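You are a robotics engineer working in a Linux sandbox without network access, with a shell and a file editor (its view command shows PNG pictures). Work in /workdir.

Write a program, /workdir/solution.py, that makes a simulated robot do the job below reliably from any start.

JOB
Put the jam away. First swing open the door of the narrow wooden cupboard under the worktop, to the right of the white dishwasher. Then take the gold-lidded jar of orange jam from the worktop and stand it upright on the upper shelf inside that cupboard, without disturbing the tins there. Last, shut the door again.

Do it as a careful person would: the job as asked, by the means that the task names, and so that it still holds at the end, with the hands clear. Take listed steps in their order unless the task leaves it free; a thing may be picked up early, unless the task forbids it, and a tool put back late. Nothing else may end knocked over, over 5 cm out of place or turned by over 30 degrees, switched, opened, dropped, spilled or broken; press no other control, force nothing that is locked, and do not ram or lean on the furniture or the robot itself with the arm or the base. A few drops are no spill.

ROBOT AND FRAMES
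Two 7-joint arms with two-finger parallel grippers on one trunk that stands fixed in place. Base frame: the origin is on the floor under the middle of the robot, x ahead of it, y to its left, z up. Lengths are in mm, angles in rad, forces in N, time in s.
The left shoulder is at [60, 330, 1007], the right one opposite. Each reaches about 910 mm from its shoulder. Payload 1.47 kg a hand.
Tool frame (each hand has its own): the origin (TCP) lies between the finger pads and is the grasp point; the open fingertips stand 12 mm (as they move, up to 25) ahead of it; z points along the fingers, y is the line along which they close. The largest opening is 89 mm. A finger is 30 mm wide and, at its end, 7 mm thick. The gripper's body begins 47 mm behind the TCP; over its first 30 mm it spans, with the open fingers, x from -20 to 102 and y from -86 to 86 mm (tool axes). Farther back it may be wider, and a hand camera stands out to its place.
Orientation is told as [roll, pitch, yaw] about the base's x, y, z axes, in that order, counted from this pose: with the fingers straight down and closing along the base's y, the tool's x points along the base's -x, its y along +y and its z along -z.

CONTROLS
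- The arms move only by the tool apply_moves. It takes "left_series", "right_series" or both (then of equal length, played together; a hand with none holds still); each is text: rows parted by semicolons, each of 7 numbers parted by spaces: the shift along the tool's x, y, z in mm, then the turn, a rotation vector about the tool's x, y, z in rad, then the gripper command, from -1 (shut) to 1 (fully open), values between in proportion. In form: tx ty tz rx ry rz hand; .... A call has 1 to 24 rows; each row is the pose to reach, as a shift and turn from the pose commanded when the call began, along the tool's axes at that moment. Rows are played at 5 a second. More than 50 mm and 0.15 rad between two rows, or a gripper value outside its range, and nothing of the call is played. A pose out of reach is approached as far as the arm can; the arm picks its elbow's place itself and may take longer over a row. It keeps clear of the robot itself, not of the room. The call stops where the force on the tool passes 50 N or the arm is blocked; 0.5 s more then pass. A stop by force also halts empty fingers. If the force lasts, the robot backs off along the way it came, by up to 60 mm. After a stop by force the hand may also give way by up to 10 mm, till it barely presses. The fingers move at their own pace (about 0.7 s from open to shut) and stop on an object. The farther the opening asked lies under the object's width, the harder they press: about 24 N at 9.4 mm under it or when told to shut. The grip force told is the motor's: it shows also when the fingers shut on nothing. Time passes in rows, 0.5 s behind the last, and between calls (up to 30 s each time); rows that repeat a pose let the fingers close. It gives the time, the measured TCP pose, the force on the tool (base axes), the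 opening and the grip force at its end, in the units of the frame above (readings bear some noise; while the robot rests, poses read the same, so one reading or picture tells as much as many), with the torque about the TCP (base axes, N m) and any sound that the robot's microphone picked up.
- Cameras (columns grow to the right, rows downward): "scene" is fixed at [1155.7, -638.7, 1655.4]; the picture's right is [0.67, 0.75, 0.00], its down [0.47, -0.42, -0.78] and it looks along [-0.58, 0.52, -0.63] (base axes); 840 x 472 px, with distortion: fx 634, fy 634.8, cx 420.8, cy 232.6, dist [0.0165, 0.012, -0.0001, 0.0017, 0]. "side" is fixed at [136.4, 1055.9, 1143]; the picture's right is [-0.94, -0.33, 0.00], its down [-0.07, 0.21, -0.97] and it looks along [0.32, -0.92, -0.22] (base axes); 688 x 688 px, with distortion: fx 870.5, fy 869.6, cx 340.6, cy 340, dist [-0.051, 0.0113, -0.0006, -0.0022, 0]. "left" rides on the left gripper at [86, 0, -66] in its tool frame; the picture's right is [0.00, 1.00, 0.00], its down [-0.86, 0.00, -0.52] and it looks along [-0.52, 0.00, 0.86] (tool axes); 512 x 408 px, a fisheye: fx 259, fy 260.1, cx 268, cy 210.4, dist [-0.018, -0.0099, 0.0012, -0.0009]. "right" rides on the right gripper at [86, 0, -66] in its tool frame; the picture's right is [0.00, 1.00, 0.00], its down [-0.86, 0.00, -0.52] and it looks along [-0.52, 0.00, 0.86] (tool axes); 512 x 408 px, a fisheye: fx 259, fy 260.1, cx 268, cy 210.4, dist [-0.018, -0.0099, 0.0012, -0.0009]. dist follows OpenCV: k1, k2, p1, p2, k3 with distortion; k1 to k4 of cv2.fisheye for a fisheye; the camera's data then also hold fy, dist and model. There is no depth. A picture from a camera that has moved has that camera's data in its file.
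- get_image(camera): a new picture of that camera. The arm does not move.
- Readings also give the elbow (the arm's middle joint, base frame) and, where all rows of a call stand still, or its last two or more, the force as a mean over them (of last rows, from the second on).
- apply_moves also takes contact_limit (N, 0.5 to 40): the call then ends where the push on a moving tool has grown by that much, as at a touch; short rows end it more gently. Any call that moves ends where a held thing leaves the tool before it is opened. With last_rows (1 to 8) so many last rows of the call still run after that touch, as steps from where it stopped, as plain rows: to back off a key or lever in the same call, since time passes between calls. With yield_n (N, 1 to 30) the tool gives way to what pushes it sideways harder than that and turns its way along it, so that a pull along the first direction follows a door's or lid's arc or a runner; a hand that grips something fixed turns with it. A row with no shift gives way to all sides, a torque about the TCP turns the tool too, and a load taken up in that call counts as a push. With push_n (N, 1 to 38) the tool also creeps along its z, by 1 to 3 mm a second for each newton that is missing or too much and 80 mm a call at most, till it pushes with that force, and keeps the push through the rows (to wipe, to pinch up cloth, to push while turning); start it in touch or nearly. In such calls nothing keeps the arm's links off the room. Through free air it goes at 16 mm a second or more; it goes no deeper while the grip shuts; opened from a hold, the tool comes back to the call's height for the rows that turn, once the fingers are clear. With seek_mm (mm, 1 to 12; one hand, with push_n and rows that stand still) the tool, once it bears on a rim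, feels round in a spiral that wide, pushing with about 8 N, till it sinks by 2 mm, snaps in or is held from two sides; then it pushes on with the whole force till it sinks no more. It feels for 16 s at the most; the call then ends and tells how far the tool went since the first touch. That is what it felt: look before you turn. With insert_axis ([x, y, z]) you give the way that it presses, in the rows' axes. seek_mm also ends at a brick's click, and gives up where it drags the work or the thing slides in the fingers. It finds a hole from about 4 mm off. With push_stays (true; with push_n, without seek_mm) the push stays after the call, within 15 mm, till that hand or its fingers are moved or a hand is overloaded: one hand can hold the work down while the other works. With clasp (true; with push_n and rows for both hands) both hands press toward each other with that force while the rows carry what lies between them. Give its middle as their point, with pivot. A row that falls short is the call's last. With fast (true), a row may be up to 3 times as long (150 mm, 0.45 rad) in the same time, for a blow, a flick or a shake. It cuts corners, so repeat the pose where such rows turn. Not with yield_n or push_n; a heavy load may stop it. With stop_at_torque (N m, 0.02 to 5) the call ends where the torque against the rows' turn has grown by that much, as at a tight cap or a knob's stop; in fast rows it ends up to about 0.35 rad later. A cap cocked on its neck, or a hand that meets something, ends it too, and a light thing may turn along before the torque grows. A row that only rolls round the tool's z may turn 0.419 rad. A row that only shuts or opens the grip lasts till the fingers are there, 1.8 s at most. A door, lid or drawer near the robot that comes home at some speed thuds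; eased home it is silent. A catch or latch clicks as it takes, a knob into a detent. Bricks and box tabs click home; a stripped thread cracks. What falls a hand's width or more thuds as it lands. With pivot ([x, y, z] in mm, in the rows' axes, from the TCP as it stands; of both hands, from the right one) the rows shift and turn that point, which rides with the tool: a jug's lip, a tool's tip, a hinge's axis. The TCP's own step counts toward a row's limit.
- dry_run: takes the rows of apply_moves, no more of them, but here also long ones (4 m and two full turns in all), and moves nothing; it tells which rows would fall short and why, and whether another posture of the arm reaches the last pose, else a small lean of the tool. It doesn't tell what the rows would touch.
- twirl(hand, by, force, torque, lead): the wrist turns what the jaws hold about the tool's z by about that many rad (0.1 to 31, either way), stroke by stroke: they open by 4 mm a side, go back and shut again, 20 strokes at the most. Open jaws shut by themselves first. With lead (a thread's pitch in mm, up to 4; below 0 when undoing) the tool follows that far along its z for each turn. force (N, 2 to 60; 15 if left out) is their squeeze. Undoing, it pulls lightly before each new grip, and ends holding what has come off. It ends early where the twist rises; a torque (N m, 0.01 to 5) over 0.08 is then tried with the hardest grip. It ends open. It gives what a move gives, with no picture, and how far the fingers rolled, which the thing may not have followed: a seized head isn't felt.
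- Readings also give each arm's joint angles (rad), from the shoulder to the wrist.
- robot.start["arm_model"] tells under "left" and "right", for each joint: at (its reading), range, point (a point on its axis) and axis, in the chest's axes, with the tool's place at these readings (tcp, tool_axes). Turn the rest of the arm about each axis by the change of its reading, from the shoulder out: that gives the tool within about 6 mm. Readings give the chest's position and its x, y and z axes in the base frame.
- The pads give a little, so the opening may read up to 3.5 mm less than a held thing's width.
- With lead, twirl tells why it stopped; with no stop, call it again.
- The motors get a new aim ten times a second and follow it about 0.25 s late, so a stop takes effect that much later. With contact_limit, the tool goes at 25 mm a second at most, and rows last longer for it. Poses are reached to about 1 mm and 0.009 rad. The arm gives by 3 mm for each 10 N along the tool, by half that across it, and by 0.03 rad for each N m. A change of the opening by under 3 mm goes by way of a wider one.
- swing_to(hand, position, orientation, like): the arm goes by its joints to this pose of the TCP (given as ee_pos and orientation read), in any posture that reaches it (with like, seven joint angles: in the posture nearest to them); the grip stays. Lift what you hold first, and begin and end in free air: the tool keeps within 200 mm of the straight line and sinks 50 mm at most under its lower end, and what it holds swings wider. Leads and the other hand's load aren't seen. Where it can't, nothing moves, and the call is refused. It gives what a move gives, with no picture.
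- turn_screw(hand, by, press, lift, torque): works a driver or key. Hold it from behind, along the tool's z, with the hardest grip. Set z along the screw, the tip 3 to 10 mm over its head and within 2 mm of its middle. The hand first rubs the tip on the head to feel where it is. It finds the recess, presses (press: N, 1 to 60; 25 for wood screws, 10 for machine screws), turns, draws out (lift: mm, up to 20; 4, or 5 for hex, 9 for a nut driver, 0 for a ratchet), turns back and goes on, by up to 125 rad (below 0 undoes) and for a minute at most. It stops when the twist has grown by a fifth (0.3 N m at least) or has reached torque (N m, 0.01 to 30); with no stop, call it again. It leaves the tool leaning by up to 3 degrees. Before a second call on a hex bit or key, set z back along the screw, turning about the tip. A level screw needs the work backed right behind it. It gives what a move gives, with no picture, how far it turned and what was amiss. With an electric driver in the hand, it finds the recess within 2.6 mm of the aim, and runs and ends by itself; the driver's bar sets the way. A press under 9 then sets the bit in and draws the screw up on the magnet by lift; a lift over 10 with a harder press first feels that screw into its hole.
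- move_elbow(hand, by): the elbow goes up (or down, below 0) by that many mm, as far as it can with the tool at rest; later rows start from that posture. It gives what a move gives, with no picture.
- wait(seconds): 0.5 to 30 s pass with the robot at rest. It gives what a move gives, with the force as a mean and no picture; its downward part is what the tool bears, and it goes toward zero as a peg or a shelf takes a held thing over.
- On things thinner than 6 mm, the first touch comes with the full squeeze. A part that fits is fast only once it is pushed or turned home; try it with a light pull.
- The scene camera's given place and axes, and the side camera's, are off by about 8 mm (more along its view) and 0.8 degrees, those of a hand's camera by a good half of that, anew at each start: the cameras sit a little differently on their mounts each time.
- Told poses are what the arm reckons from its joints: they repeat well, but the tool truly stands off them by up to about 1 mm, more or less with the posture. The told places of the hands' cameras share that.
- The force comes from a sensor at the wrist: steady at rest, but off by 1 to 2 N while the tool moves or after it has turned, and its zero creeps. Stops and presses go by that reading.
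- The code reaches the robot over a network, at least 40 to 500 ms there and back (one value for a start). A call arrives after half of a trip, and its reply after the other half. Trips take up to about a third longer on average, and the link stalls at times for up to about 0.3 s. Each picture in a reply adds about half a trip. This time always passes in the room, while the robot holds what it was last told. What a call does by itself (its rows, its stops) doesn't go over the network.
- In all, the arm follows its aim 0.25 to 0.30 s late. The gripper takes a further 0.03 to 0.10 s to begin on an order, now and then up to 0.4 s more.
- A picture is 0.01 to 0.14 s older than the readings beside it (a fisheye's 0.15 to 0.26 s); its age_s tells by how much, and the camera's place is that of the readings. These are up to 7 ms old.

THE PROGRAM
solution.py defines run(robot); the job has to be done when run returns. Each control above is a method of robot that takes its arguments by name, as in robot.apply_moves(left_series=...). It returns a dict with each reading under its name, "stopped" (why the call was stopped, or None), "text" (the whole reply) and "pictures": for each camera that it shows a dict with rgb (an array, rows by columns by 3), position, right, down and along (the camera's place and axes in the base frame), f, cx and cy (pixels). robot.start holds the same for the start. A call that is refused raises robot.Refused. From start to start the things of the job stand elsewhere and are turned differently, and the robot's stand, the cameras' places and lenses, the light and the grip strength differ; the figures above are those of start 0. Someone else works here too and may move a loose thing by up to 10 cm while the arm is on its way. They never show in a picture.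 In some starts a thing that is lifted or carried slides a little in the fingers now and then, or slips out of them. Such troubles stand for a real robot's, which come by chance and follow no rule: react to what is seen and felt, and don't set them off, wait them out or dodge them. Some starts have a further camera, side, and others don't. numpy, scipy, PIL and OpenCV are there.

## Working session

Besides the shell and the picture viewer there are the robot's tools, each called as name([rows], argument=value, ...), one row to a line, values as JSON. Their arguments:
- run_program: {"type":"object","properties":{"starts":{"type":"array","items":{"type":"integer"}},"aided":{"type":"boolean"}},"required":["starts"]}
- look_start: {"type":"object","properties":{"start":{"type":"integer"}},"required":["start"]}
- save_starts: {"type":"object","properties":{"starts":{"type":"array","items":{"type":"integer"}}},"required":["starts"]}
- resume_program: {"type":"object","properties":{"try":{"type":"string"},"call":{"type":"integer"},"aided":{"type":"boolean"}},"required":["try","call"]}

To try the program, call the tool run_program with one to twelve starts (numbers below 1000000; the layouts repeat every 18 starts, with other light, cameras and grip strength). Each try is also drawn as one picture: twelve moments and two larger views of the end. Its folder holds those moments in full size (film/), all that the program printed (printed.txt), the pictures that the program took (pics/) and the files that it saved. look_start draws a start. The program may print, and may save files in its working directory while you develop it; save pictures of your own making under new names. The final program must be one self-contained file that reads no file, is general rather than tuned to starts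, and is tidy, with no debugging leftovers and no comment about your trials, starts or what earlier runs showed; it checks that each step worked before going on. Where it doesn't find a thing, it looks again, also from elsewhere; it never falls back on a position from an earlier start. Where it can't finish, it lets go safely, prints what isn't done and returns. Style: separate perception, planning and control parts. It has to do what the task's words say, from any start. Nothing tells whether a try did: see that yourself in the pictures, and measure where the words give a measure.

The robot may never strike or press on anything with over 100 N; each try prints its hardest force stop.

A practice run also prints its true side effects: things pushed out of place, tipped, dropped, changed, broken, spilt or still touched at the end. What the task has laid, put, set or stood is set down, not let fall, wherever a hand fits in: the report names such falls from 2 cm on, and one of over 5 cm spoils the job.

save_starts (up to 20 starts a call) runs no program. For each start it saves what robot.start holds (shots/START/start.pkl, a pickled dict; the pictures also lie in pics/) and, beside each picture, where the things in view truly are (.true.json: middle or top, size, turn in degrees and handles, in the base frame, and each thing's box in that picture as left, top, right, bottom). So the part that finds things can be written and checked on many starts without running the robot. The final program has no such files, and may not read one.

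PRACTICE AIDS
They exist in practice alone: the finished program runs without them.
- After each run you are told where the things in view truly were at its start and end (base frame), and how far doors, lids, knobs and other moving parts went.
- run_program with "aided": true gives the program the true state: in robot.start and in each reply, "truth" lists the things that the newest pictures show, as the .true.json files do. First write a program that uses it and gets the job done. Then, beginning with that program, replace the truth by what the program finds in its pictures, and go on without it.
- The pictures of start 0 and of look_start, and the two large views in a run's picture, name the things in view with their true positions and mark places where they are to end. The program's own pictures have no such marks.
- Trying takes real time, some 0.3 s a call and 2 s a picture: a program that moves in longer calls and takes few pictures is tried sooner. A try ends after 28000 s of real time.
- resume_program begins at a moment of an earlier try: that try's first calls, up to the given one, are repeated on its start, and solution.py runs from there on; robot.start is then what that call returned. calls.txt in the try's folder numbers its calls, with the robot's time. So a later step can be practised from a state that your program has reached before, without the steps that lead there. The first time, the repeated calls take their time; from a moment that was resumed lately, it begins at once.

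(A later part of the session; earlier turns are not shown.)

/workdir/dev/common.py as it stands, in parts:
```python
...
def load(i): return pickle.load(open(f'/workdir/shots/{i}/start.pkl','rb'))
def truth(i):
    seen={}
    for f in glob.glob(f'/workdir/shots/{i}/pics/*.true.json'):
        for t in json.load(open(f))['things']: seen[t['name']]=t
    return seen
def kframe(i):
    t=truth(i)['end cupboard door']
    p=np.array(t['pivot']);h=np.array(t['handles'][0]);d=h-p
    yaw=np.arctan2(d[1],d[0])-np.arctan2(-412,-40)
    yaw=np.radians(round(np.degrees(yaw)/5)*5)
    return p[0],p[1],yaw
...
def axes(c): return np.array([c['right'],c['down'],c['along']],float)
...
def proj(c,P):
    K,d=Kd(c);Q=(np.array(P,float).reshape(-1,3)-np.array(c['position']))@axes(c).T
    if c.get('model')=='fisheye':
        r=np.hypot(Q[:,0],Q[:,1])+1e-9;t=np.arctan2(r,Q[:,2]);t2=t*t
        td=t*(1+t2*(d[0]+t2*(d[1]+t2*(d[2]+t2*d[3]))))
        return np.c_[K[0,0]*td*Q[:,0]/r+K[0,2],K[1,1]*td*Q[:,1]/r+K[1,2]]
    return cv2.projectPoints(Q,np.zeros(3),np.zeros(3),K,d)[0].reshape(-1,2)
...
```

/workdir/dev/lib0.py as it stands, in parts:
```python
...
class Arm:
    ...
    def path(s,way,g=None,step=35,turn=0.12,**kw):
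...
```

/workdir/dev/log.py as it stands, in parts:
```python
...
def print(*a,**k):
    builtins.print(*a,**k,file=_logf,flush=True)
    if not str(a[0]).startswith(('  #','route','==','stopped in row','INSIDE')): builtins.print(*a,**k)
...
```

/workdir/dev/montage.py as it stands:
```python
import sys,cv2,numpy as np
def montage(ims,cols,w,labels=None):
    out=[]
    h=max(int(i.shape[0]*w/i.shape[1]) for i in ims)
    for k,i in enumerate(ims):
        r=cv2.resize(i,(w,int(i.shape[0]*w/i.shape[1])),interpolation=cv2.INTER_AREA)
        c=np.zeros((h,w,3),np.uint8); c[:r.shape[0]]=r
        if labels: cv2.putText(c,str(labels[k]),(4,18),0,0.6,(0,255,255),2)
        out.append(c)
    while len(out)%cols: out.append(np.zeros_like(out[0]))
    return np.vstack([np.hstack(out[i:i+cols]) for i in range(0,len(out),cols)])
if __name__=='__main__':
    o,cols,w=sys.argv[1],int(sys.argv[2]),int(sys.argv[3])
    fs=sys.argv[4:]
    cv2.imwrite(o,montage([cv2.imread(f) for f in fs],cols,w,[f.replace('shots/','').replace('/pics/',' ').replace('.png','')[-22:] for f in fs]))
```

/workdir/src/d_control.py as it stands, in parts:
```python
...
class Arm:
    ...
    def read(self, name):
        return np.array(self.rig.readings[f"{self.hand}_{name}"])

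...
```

run_program(starts=[4,7,8,13,14,9,15,10], aided=true)

```text
start 4: the program ran to its end; ended at 214 s after 117 calls; force stops 0; side effects: none; picture: runs/005_start4/film.png
truly, at the start (base frame, mm): end cupboard door middle [513.0, -87.0, 509.0], turned to 0.0 degrees (shut 0.0, open 108.0); apricot jam jar middle [632.0, -199.0, 951.0], turned -107.0 degrees; lid middle [632.0, -199.0, 999.0], turned -107.0 degrees
truly, at the end (base frame, mm): end cupboard door middle [513.0, -87.0, 509.0], turned to 0.0 degrees (shut 0.0, open 108.0); apricot jam jar middle [500.0, -205.0, 570.0], turned -119.0 degrees
truly, parts that move: end cupboard door turns from 0 (shut) to 108 (open) degrees: 0 at the start, 0 to 95.7 on the way, 0 at the end; kettle switch turns from 0 (shut) to 14 (open) degrees: 0 at the start, 0 to 0 on the way, 0 at the end; kettle lid turns from 0 (shut) to 82 (open) degrees: -0 at the start, -0 to -0 on the way, -0 at the end; dishwasher start button slides from 0 (shut) to 2 (open) mm: -0 at the start, -0 to -0 on the way, -0 at the end

start 7: the program crashed; ended at 42 s after 22 calls; force stops 0; side effects: none; picture: runs/005_start7/film.png
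truly, at the start (base frame, mm): end cupboard door middle [654.0, -299.0, 509.0], turned to 0.0 degrees (shut 0.0, open 108.0); apricot jam jar middle [552.0, -478.0, 951.0], turned 89.0 degrees; lid middle [552.0, -478.0, 999.0], turned 89.0 degrees
truly, at the end (base frame, mm): end cupboard door middle [596.0, -212.0, 509.0], turned to 27.0 degrees (shut 0.0, open 108.0); apricot jam jar middle [552.0, -478.0, 951.0], turned 89.0 degrees; lid middle [552.0, -478.0, 999.0], turned 89.0 degrees
truly, parts that move: end cupboard door turns from 0 (shut) to 108 (open) degrees: 0 at the start, 0 to 27 on the way, 27 at the end
Traceback (most recent call last):
  File "solution.py", line 645, in run
    cup=handle(cup,AJAR,jar);cup=edge(cup,WIDE_OPEN,jar)
                                 ~~~~^^^^^^^^^^^^^^^^^^^
  File "solution.py", line 641, in edge
    a,r=begin('edge',edge_routes(cup,end),cup,jar)
        ~~~~~^^^^^^^^^^^^^^^^^^^^^^^^^^^^^^^^^^^^^
  File "solution.py", line 626, in begin
    best=min((r for h in HANDS for r in Planner(kin,h,cup,jar).rank([x for x in routes if x.hand==h],rig.arms[h].posture)[:1]),key=lambda r:r.cost+(r.hand in parked))
ValueError: min() iterable argument is empty

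start 8: the program ran to its end; ended at 222 s after 126 calls; force stops 0; side effects: none; picture: runs/005_start8/film.png
truly, at the start (base frame, mm): end cupboard door middle [513.0, -16.0, 509.0], turned to 0.0 degrees (shut 0.0, open 108.0); apricot jam jar middle [511.0, -239.0, 951.0], turned 2.0 degrees; lid middle [511.0, -239.0, 999.0], turned 2.0 degrees; kettle switch middle [704.0, -333.0, 938.0], turned to 0.0 degrees (shut 0.0, open 14.0)
truly, at the end (base frame, mm): end cupboard door middle [513.0, -16.0, 509.0], turned to -0.0 degrees (shut 0.0, open 108.0); apricot jam jar middle [499.0, -138.0, 570.0], turned -30.0 degrees
truly, parts that move: end cupboard door turns from 0 (shut) to 108 (open) degrees: 0 at the start, 0 to 95.8 on the way, -0 at the end; kettle switch turns from 0 (shut) to 14 (open) degrees: 0 at the start, 0 to 0 on the way, 0 at the end; kettle lid turns from 0 (shut) to 82 (open) degrees: -0 at the start, -0 to -0 on the way, -0 at the end; dishwasher start button slides from 0 (shut) to 2 (open) mm: -0 at the start, -0 to -0 on the way, -0 at the end

start 13: the program ran to its end; ended at 196 s after 101 calls; force stops 0; side effects: none; picture: runs/005_start13/film.png
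truly, at the start (base frame, mm): end cupboard door middle [724.0, 1.0, 509.0], turned to 0.0 degrees (shut 0.0, open 108.0); apricot jam jar middle [783.0, -115.0, 951.0], turned 106.0 degrees
truly, at the end (base frame, mm): end cupboard door middle [724.0, 1.0, 509.0], turned to 0.0 degrees (shut 0.0, open 108.0); apricot jam jar middle [801.0, -96.0, 570.0], turned 90.0 degrees
truly, parts that move: end cupboard door turns from 0 (shut) to 108 (open) degrees: 0 at the start, 0 to 95 on the way, 0 at the end; dishwasher start button slides from 0 (shut) to 2 (open) mm: -0 at the start, -0 to -0 on the way, -0 at the end; kettle switch turns from 0 (shut) to 14 (open) degrees: 0 at the start, 0 to 0 on the way, 0 at the end; kettle lid turns from 0 (shut) to 82 (open) degrees: -0 at the start, -0 to -0 on the way, -0 at the end

start 14: the program ran to its end; ended at 213 s after 111 calls; force stops 0; side effects: none; picture: runs/005_start14/film.png
truly, at the start (base frame, mm): end cupboard door middle [477.0, -122.0, 509.0], turned to 0.0 degrees (shut 0.0, open 108.0); apricot jam jar middle [457.0, -322.0, 951.0], turned -137.0 degrees; lid middle [457.0, -322.0, 999.0], turned -137.0 degrees; dishwasher start button middle [669.0, 94.0, 771.0], slid to -0.0 (shut 0.0, open 2.0)
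truly, at the end (base frame, mm): end cupboard door middle [477.0, -122.0, 509.0], turned to 0.0 degrees (shut 0.0, open 108.0); apricot jam jar middle [463.0, -244.0, 570.0], turned -113.0 degrees
truly, parts that move: end cupboard door turns from 0 (shut) to 108 (open) degrees: 0 at the start, 0 to 95.6 on the way, 0 at the end; dishwasher start button slides from 0 (shut) to 2 (open) mm: -0 at the start, -0 to -0 on the way, -0 at the end; kettle switch turns from 0 (shut) to 14 (open) degrees: 0 at the start, 0 to 0 on the way, 0 at the end; kettle lid turns from 0 (shut) to 82 (open) degrees: -0 at the start, -0 to -0 on the way, -0 at the end

start 9: the program ran to its end; ended at 199 s after 102 calls; force stops 0; side effects: none; picture: runs/005_start9/film.png
truly, at the start (base frame, mm): end cupboard door middle [624.0, 1.0, 509.0], turned to 0.0 degrees (shut 0.0, open 108.0); apricot jam jar middle [630.0, -136.0, 951.0], turned -108.0 degrees; lid middle [630.0, -136.0, 999.0], turned -108.0 degrees
truly, at the end (base frame, mm): end cupboard door middle [624.0, 1.0, 509.0], turned to 0.0 degrees (shut 0.0, open 108.0); apricot jam jar middle [700.0, -94.0, 570.0], turned -97.0 degrees
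truly, parts that move: end cupboard door turns from 0 (shut) to 108 (open) degrees: 0 at the start, 0 to 95.5 on the way, 0 at the end; dishwasher start button slides from 0 (shut) to 2 (open) mm: -0 at the start, -0 to -0 on the way, -0 at the end; kettle switch turns from 0 (shut) to 14 (open) degrees: 0 at the start, 0 to 0 on the way, 0 at the end

start 15: the program ran to its end; ended at 227 s after 112 calls; force stops 0; side effects: none; picture: runs/005_start15/film.png
truly, at the start (base frame, mm): end cupboard door middle [513.0, -157.0, 509.0], turned to 0.0 degrees (shut 0.0, open 108.0); apricot jam jar middle [455.0, -378.0, 951.0], turned 140.0 degrees; lid middle [455.0, -378.0, 999.0], turned 140.0 degrees; kettle switch middle [704.0, -474.0, 938.0], turned to 0.0 degrees (shut 0.0, open 14.0); kettle lid middle [810.0, -506.0, 1115.0], turned to -0.0 degrees (shut 0.0, open 82.0); kettle middle [790.0, -526.0, 1014.0], turned -135.0 degrees
truly, at the end (base frame, mm): end cupboard door middle [513.0, -157.0, 509.0], turned to 0.0 degrees (shut 0.0, open 108.0); apricot jam jar middle [499.0, -277.0, 570.0], turned 165.0 degrees
truly, parts that move: end cupboard door turns from 0 (shut) to 108 (open) degrees: 0 at the start, 0 to 95.5 on the way, 0 at the end; kettle switch turns from 0 (shut) to 14 (open) degrees: 0 at the start, 0 to 0 on the way, 0 at the end; kettle lid turns from 0 (shut) to 82 (open) degrees: -0 at the start, -0 to -0 on the way, -0 at the end; dishwasher start button slides from 0 (shut) to 2 (open) mm: -0 at the start, -0 to -0 on the way, -0 at the end

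start 10: the program ran to its end; ended at 211 s after 116 calls; force stops 0; side effects: none; picture: runs/005_start10/film.png
truly, at the start (base frame, mm): end cupboard door middle [674.0, 51.0, 509.0], turned to 0.0 degrees (shut 0.0, open 108.0); apricot jam jar middle [777.0, -69.0, 951.0], turned -39.0 degrees
truly, at the end (base frame, mm): end cupboard door middle [674.0, 51.0, 509.0], turned to 0.0 degrees (shut 0.0, open 108.0); apricot jam jar middle [750.0, -45.0, 570.0], turned -74.0 degrees
truly, parts that move: end cupboard door turns from 0 (shut) to 108 (open) degrees: 0 at the start, 0 to 95.6 on the way, 0 at the end; dishwasher start button slides from 0 (shut) to 2 (open) mm: -0 at the start, -0 to -0 on the way, -0 at the end; kettle switch turns from 0 (shut) to 14 (open) degrees: 0 at the start, 0 to 0 on the way, 0 at the end; kettle lid turns from 0 (shut) to 82 (open) degrees: -0 at the start, -0 to -0 on the way, -0 at the end
```

```bash
cd /workdir; grep -h "INSIDE tea" runs/005*/log.txt | sort | uniq -c; grep "REFUSED\|short\|no path\|thud" runs/005*/log.txt | cut -c1-300; cat > dev/summ.py <<'E'
import re,sys,numpy as np
for f in sys.argv[1:]:
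    L=open(f).read().splitlines()
    mx=0;rel=[];dq=0;w=''
    for l in L:
        m=re.search(r'#(\d+) (\w+) (\w) t [\d.]+ (\[.*?\]) F (\[.*?\]) T (\[.*?\]) op ([\d.-]+) ([\d.-]+)',l)
        if not m: continue
        F=np.linalg.norm(eval(m[5]))
        if F>mx: mx=F;w=m[1]
        d=re.search(r'dq ([\d.]+)',l)
        if d: dq=max(dq,float(d[1]))
        j=re.search(r'jar=(\[.*?\]),(\d+)',l)
        if j and 60<float(m[7])<75: 
            d=np.array(eval(j[1]))-eval(m[4]);rel.append(f'({np.hypot(*d[:2]):.0f},{d[2]:.0f},t{j[2]},{m[7]},{m[8]})')
    print(f.split('/')[1],f'maxF {mx:.0f} at #{w} dq {dq}',''.join(l.split()[1][0] for l in L if l.startswith('route')),*rel)
E
python3 dev/summ.py runs/005*/log.txt
```

```text
      1 INSIDE tea tin [  94. -202.  575.] [74.0, 74.0, 113.0] -77.0
      1 INSIDE tea tin [ 147.08 -200.82  575.  ] [74.0, 74.0, 113.0] -76.0
      1 INSIDE tea tin [ 160. -201.  575.] [74.0, 74.0, 113.0] -77.0
      1 INSIDE tea tin [ 164.76 -201.53  575.  ] [74.0, 74.0, 113.0] -76.0
      1 INSIDE tea tin [ 222.74 -321.73  575.  ] [74.0, 74.0, 113.0] -76.0
      1 INSIDE tea tin [ 258. -253.  575.] [74.0, 74.0, 113.0] -90.0
      1 INSIDE tea tin [ 301. -201.  575.] [74.0, 74.0, 113.0] -77.0
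      1 INSIDE tea tin [ 311.83 -252.44  575.  ] [74.0, 74.0, 113.0] -90.0
      1 INSIDE tea tin [222.74 -64.35 575.  ] [74.0, 74.0, 113.0] -76.0
005_start10 maxF 9 at #109 dq 0.3 lrrlllrrll (7,-4,t0,71.6,28.4) (7,-4,t0,71.6,28.0) (7,-4,t0,71.6,28.6) (7,-3,t0,71.6,27.8) (7,-4,t0,71.6,27.6) (6,-4,t0,71.6,28.0)
005_start13 maxF 11 at #56 dq 0.13 lrrrrrr (6,-4,t0,70.0,20.8) (6,-4,t0,70.0,20.9) (5,-8,t2,69.3,19.0) (6,-8,t2,69.3,18.6) (6,-8,t2,69.3,19.0) (5,-8,t2,69.3,18.6)
005_start14 maxF 10 at #104 dq 0.2 lrrlllllr (6,-5,t0,70.7,21.0) (7,-4,t0,70.7,20.6) (6,-4,t0,70.7,20.8) (7,-4,t0,70.7,20.2) (6,-4,t0,70.7,21.0) (6,-4,t0,70.7,20.9)
005_start15 maxF 11 at #105 dq 0.78 lrrlllllr (5,-5,t0,71.2,28.4) (5,-4,t0,71.2,27.9) (5,-4,t0,71.2,27.5) (4,-4,t0,71.2,28.0) (5,-4,t0,71.2,28.0) (4,-4,t0,71.2,27.9)
005_start4 maxF 11 at #110 dq 0.14 lrrlllrrllr (7,-4,t0,71.5,28.5) (8,-5,t0,71.5,27.8) (5,-9,t0,71.5,28.1) (4,-14,t1,71.5,28.2) (4,-14,t1,71.5,27.5) (5,-14,t0,71.5,27.4)
005_start7 maxF 6 at #16 dq 0.05 lr
005_start8 maxF 8 at #119 dq 0.14 lrrlllrrll (6,-5,t0,71.5,28.4) (7,-4,t0,71.5,28.0) (6,-5,t0,71.5,27.5) (6,-4,t0,71.5,28.3) (6,-4,t0,71.5,28.0) (6,-4,t0,71.5,28.5)
005_start9 maxF 9 at #64 dq 0.27 rllrrrrr (7,-3,t0,70.8,27.7) (7,-2,t0,70.8,28.0) (7,-2,t0,70.8,28.1) (7,-2,t0,70.8,28.2) (7,-2,t0,70.8,27.7) (7,-2,t0,70.8,28.2)
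```

```bash
cd /workdir; grep -B3 -A2 "dq 0.78" runs/005_start15/log.txt | sed "s/ F .* q / q /" | cut -c1-140; cat > dev/data.py <<'E'
from common import *
import re,os
def run_pics(d):
    """list of (phase, index in phase, view, door, jar, tilt, path)"""
    f=d+'/log.txt' if os.path.exists(d+'/log.txt') else d+'/printed.txt'
    fs=[p for p in sorted(glob.glob(d+'/pics/*.png')) if not os.path.basename(p).startswith('000_')]
    out=[];ph='';k=0;door=0;jar=None;tilt=0
    for l in open(f):
        if l.startswith('=='): ph=l.split()[1];k=0
        m=re.search(r'door=([\d.-]+)',l)
        if m: door=float(m[1])
        m=re.search(r'jar=(\[.*?\]),(\d+)',l)
        if m: jar=np.array(eval(m[1]));tilt=int(m[2])
        m=re.search(r'#\d+ \w+ \w t [\d.]+ (\[.*?\]).* op ([\d.-]+)',l)
        if m: tcp=np.array(eval(m[1]));op=float(m[2])
        if 'get_image' in l:
            p=fs.pop(0);out.append(dict(phase=ph,k=k,path=p,door=door,jar=jar,tilt=tilt,tcp=tcp,op=op,cam=p[:-4].split('_')[-1]));k+=1
    return out
def start_of(d): return int(d.split('start')[-1])
E
cd dev; python3 - <<'E'
from data import *
from montage import montage
ims=[];lb=[]
for d in sorted(glob.glob('../runs/005*')):
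    for p in run_pics(d):
        if p['phase']=='look' and p['k']==0: ims.append(cv2.imread(p['path']));lb.append(d[8:])
cv2.imwrite('o.png',montage(ims,4,450,lb))
for i in range(6):
    s=load(i)
    for h in('left','right'):
        c=s['pictures'][h];R=Rot.from_euler('xyz',s[h+'_orientation']).as_matrix()@np.diag([-1,1,-1.])
        print(i,h,(c['position']-s[h+'_ee_pos'])@R,(axes(c)@R).round(3).tolist(),c['cx'],c['cy'],c['dist'].tolist())
E
```

```text
== edge
route right 0.3 [-1.63  1.35  2.65  1.66 -1.    2.56 -0.31]
  #24 swing r t 47.9 [399.3, -254.7, 1140.7] q [-0.95  1.13  2.36  1.76 -0.89  2.29 -0.17] dq 0.03   door=27.0 jar=[455.0, -378.0, 951.0],0
  #25 swing r t 51.3 [300.4, -559.6, 1180.1] q [-2.41  0.83  2.39  1.77 -0.58  1.98 -0.88] dq 0.78   door=27.0 jar=[455.0, -378.0, 951.0],0
  #26 dry_run right every row is in reach door=27.0 jar=[455.0, -378.0, 951.0],0
route left 1.7 [ 1.19  0.15 -0.22  1.57  0.03  1.43  1.28]
0 left [ 86.6    0.33 -66.  ] [[-0.0, 1.0, 0.002], [-0.856, 0.001, -0.517], [-0.517, -0.002, 0.856]] 268.0 210.4 [-0.018, -0.0099, 0.0012, -0.0009]
0 right [ 86.13  -1.17 -67.03] [[-0.0, 1.0, 0.002], [-0.856, 0.001, -0.517], [-0.517, -0.002, 0.856]] 268.0 210.4 [-0.018, -0.0099, 0.0012, -0.0009]
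1 left [ 86.4    0.37 -65.6 ] [[-0.001, 1.0, -0.001], [-0.856, -0.001, -0.517], [-0.517, 0.0, 0.856]] 268.0 210.4 [-0.018, -0.0099, 0.0012, -0.0009]
1 right [ 85.9  -0.5 -67. ] [[-0.001, 1.0, 0.0], [-0.856, -0.001, -0.517], [-0.517, -0.001, 0.856]] 268.0 210.4 [-0.018, -0.0099, 0.0012, -0.0009]
2 left [ 86.7  -0.3 -65.9] [[0.0, 1.0, 0.001], [-0.855, 0.001, -0.519], [-0.519, -0.001, 0.855]] 268.0 210.4 [-0.018, -0.0099, 0.0012, -0.0009]
2 right [ 86.6   0.6 -66.6] [[0.0, 1.0, 0.002], [-0.855, 0.001, -0.519], [-0.519, -0.001, 0.855]] 268.0 210.4 [-0.018, -0.0099, 0.0012, -0.0009]
3 left [ 86.33  -0.27 -65.93] [[0.001, 1.0, -0.001], [-0.856, 0.0, -0.517], [-0.517, 0.001, 0.856]] 268.0 210.4 [-0.018, -0.0099, 0.0012, -0.0009]
3 right [ 87.1   -0.33 -66.76] [[0.0, 1.0, -0.001], [-0.856, -0.0, -0.516], [-0.516, 0.001, 0.856]] 268.0 210.4 [-0.018, -0.0099, 0.0012, -0.0009]
4 left [ 86.   -0.2 -66. ] [[0.001, 1.0, 0.0], [-0.856, 0.001, -0.517], [-0.517, 0.0, 0.856]] 268.0 210.4 [-0.018, -0.0099, 0.0012, -0.0009]
4 right [ 86.8   -0.49 -66.68] [[0.001, 1.0, -0.0], [-0.856, 0.001, -0.518], [-0.518, 0.0, 0.855]] 268.0 210.4 [-0.018, -0.0099, 0.0012, -0.0009]
5 left [ 86.53  -0.6  -65.53] [[-0.002, 1.0, -0.001], [-0.856, -0.002, -0.518], [-0.518, 0.0, 0.856]] 268.0 210.4 [-0.018, -0.0099, 0.0012, -0.0009]
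5 right [ 87.1   -0.07 -66.5 ] [[-0.0, 1.0, -0.001], [-0.856, -0.0, -0.517], [-0.517, 0.0, 0.856]] 268.0 210.4 [-0.018, -0.0099, 0.0012, -0.0009]
```

View /workdir/dev/o.png

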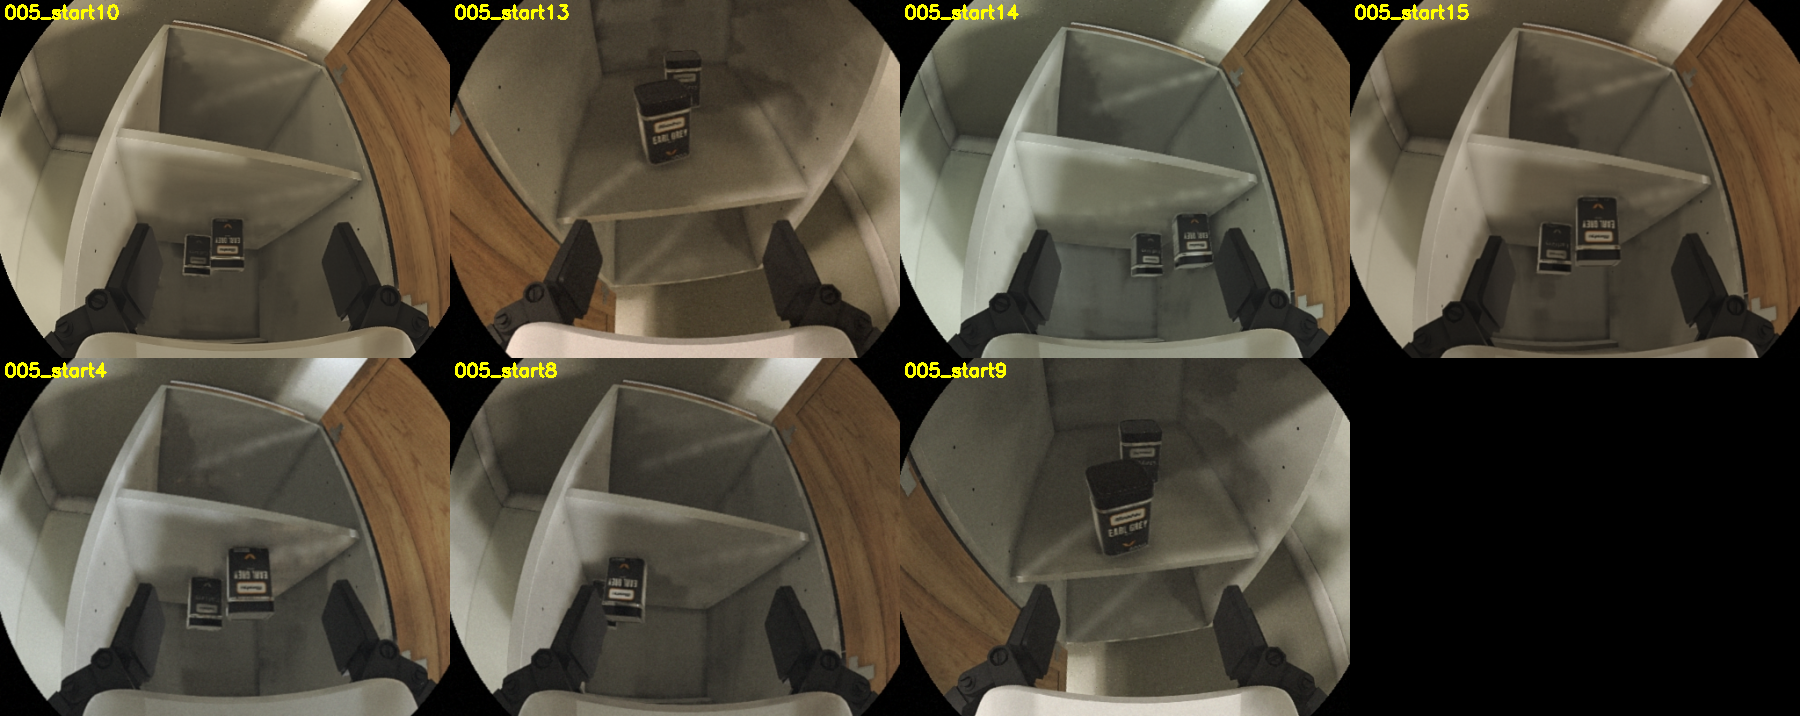

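save_starts(starts=[18,19,20,21,22,23,24,25,26,27,28,29,30,31,32,33,34,35])

```text
shots/18: start.pkl, pics/000_scene.true.json, pics/000_right.true.json, pics/000_left.true.json, pics/000_side.true.json
shots/19: start.pkl, pics/000_scene.true.json, pics/000_right.true.json, pics/000_left.true.json, pics/000_side.true.json
shots/20: start.pkl, pics/000_scene.true.json, pics/000_right.true.json, pics/000_left.true.json, pics/000_side.true.json
shots/21: start.pkl, pics/000_scene.true.json, pics/000_right.true.json, pics/000_left.true.json, pics/000_side.true.json
shots/22: start.pkl, pics/000_scene.true.json, pics/000_right.true.json, pics/000_left.true.json, pics/000_side.true.json
shots/23: start.pkl, pics/000_scene.true.json, pics/000_right.true.json, pics/000_left.true.json, pics/000_side.true.json
shots/24: start.pkl, pics/000_scene.true.json, pics/000_right.true.json, pics/000_left.true.json, pics/000_side.true.json
shots/25: start.pkl, pics/000_scene.true.json, pics/000_right.true.json, pics/000_left.true.json, pics/000_side.true.json
shots/26: start.pkl, pics/000_scene.true.json, pics/000_right.true.json, pics/000_left.true.json, pics/000_side.true.json
shots/27: start.pkl, pics/000_scene.true.json, pics/000_right.true.json, pics/000_left.true.json, pics/000_side.true.json
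shots/28: start.pkl, pics/000_scene.true.json, pics/000_right.true.json, pics/000_left.true.json, pics/000_side.true.json
shots/29: start.pkl, pics/000_scene.true.json, pics/000_right.true.json, pics/000_left.true.json, pics/000_side.true.json
shots/30: start.pkl, pics/000_scene.true.json, pics/000_right.true.json, pics/000_left.true.json, pics/000_side.true.json
shots/31: start.pkl, pics/000_scene.true.json, pics/000_right.true.json, pics/000_left.true.json, pics/000_side.true.json
shots/32: start.pkl, pics/000_scene.true.json, pics/000_right.true.json, pics/000_left.true.json, pics/000_side.true.json
shots/33: start.pkl, pics/000_scene.true.json, pics/000_right.true.json, pics/000_left.true.json, pics/000_side.true.json
shots/34: start.pkl, pics/000_scene.true.json, pics/000_right.true.json, pics/000_left.true.json, pics/000_side.true.json
shots/35: start.pkl, pics/000_scene.true.json, pics/000_right.true.json, pics/000_left.true.json, pics/000_side.true.json
```

```bash
cd /workdir/dev; python3 - <<'E'
from common import *
ims=[load(i)['pictures'][h]['rgb'] for i in range(36) for h in('left','right')]
print([ (kframe(i)==kframe(i+18), truth(i)['apricot jam jar']['centre']==truth(i+18)['apricot jam jar']['centre']) for i in range(18)].count((True,True)))
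med=np.median(ims,0).astype(np.uint8)
c=dict(load(0)['pictures']['left']);c.update(position=[86.3,0,-66.2],right=[0,1,0],down=[-.856,0,-.517],along=[-.517,0,.856])
def show(im):
    z=cv2.resize((255*(im[220:408,30:500,::-1]/255.)**0.6).astype(np.uint8),None,fx=3,fy=3,interpolation=cv2.INTER_CUBIC)
    for s in(-1,1):
      for x in(-15,15):
        for y in (44.4,51.4):
          for p in proj(c,[(x,s*y,zz) for zz in (12,2,-8,-18,-28)]): cv2.circle(z,(int((p[0]-30+.5)*3),int((p[1]-220+.5)*3)),2,(0,0,255) if y<50 else (0,255,0),-1)
    return z
cv2.imwrite('o.png',np.vstack([show(med),show(ims[7])]))
E
```

```text
16
```

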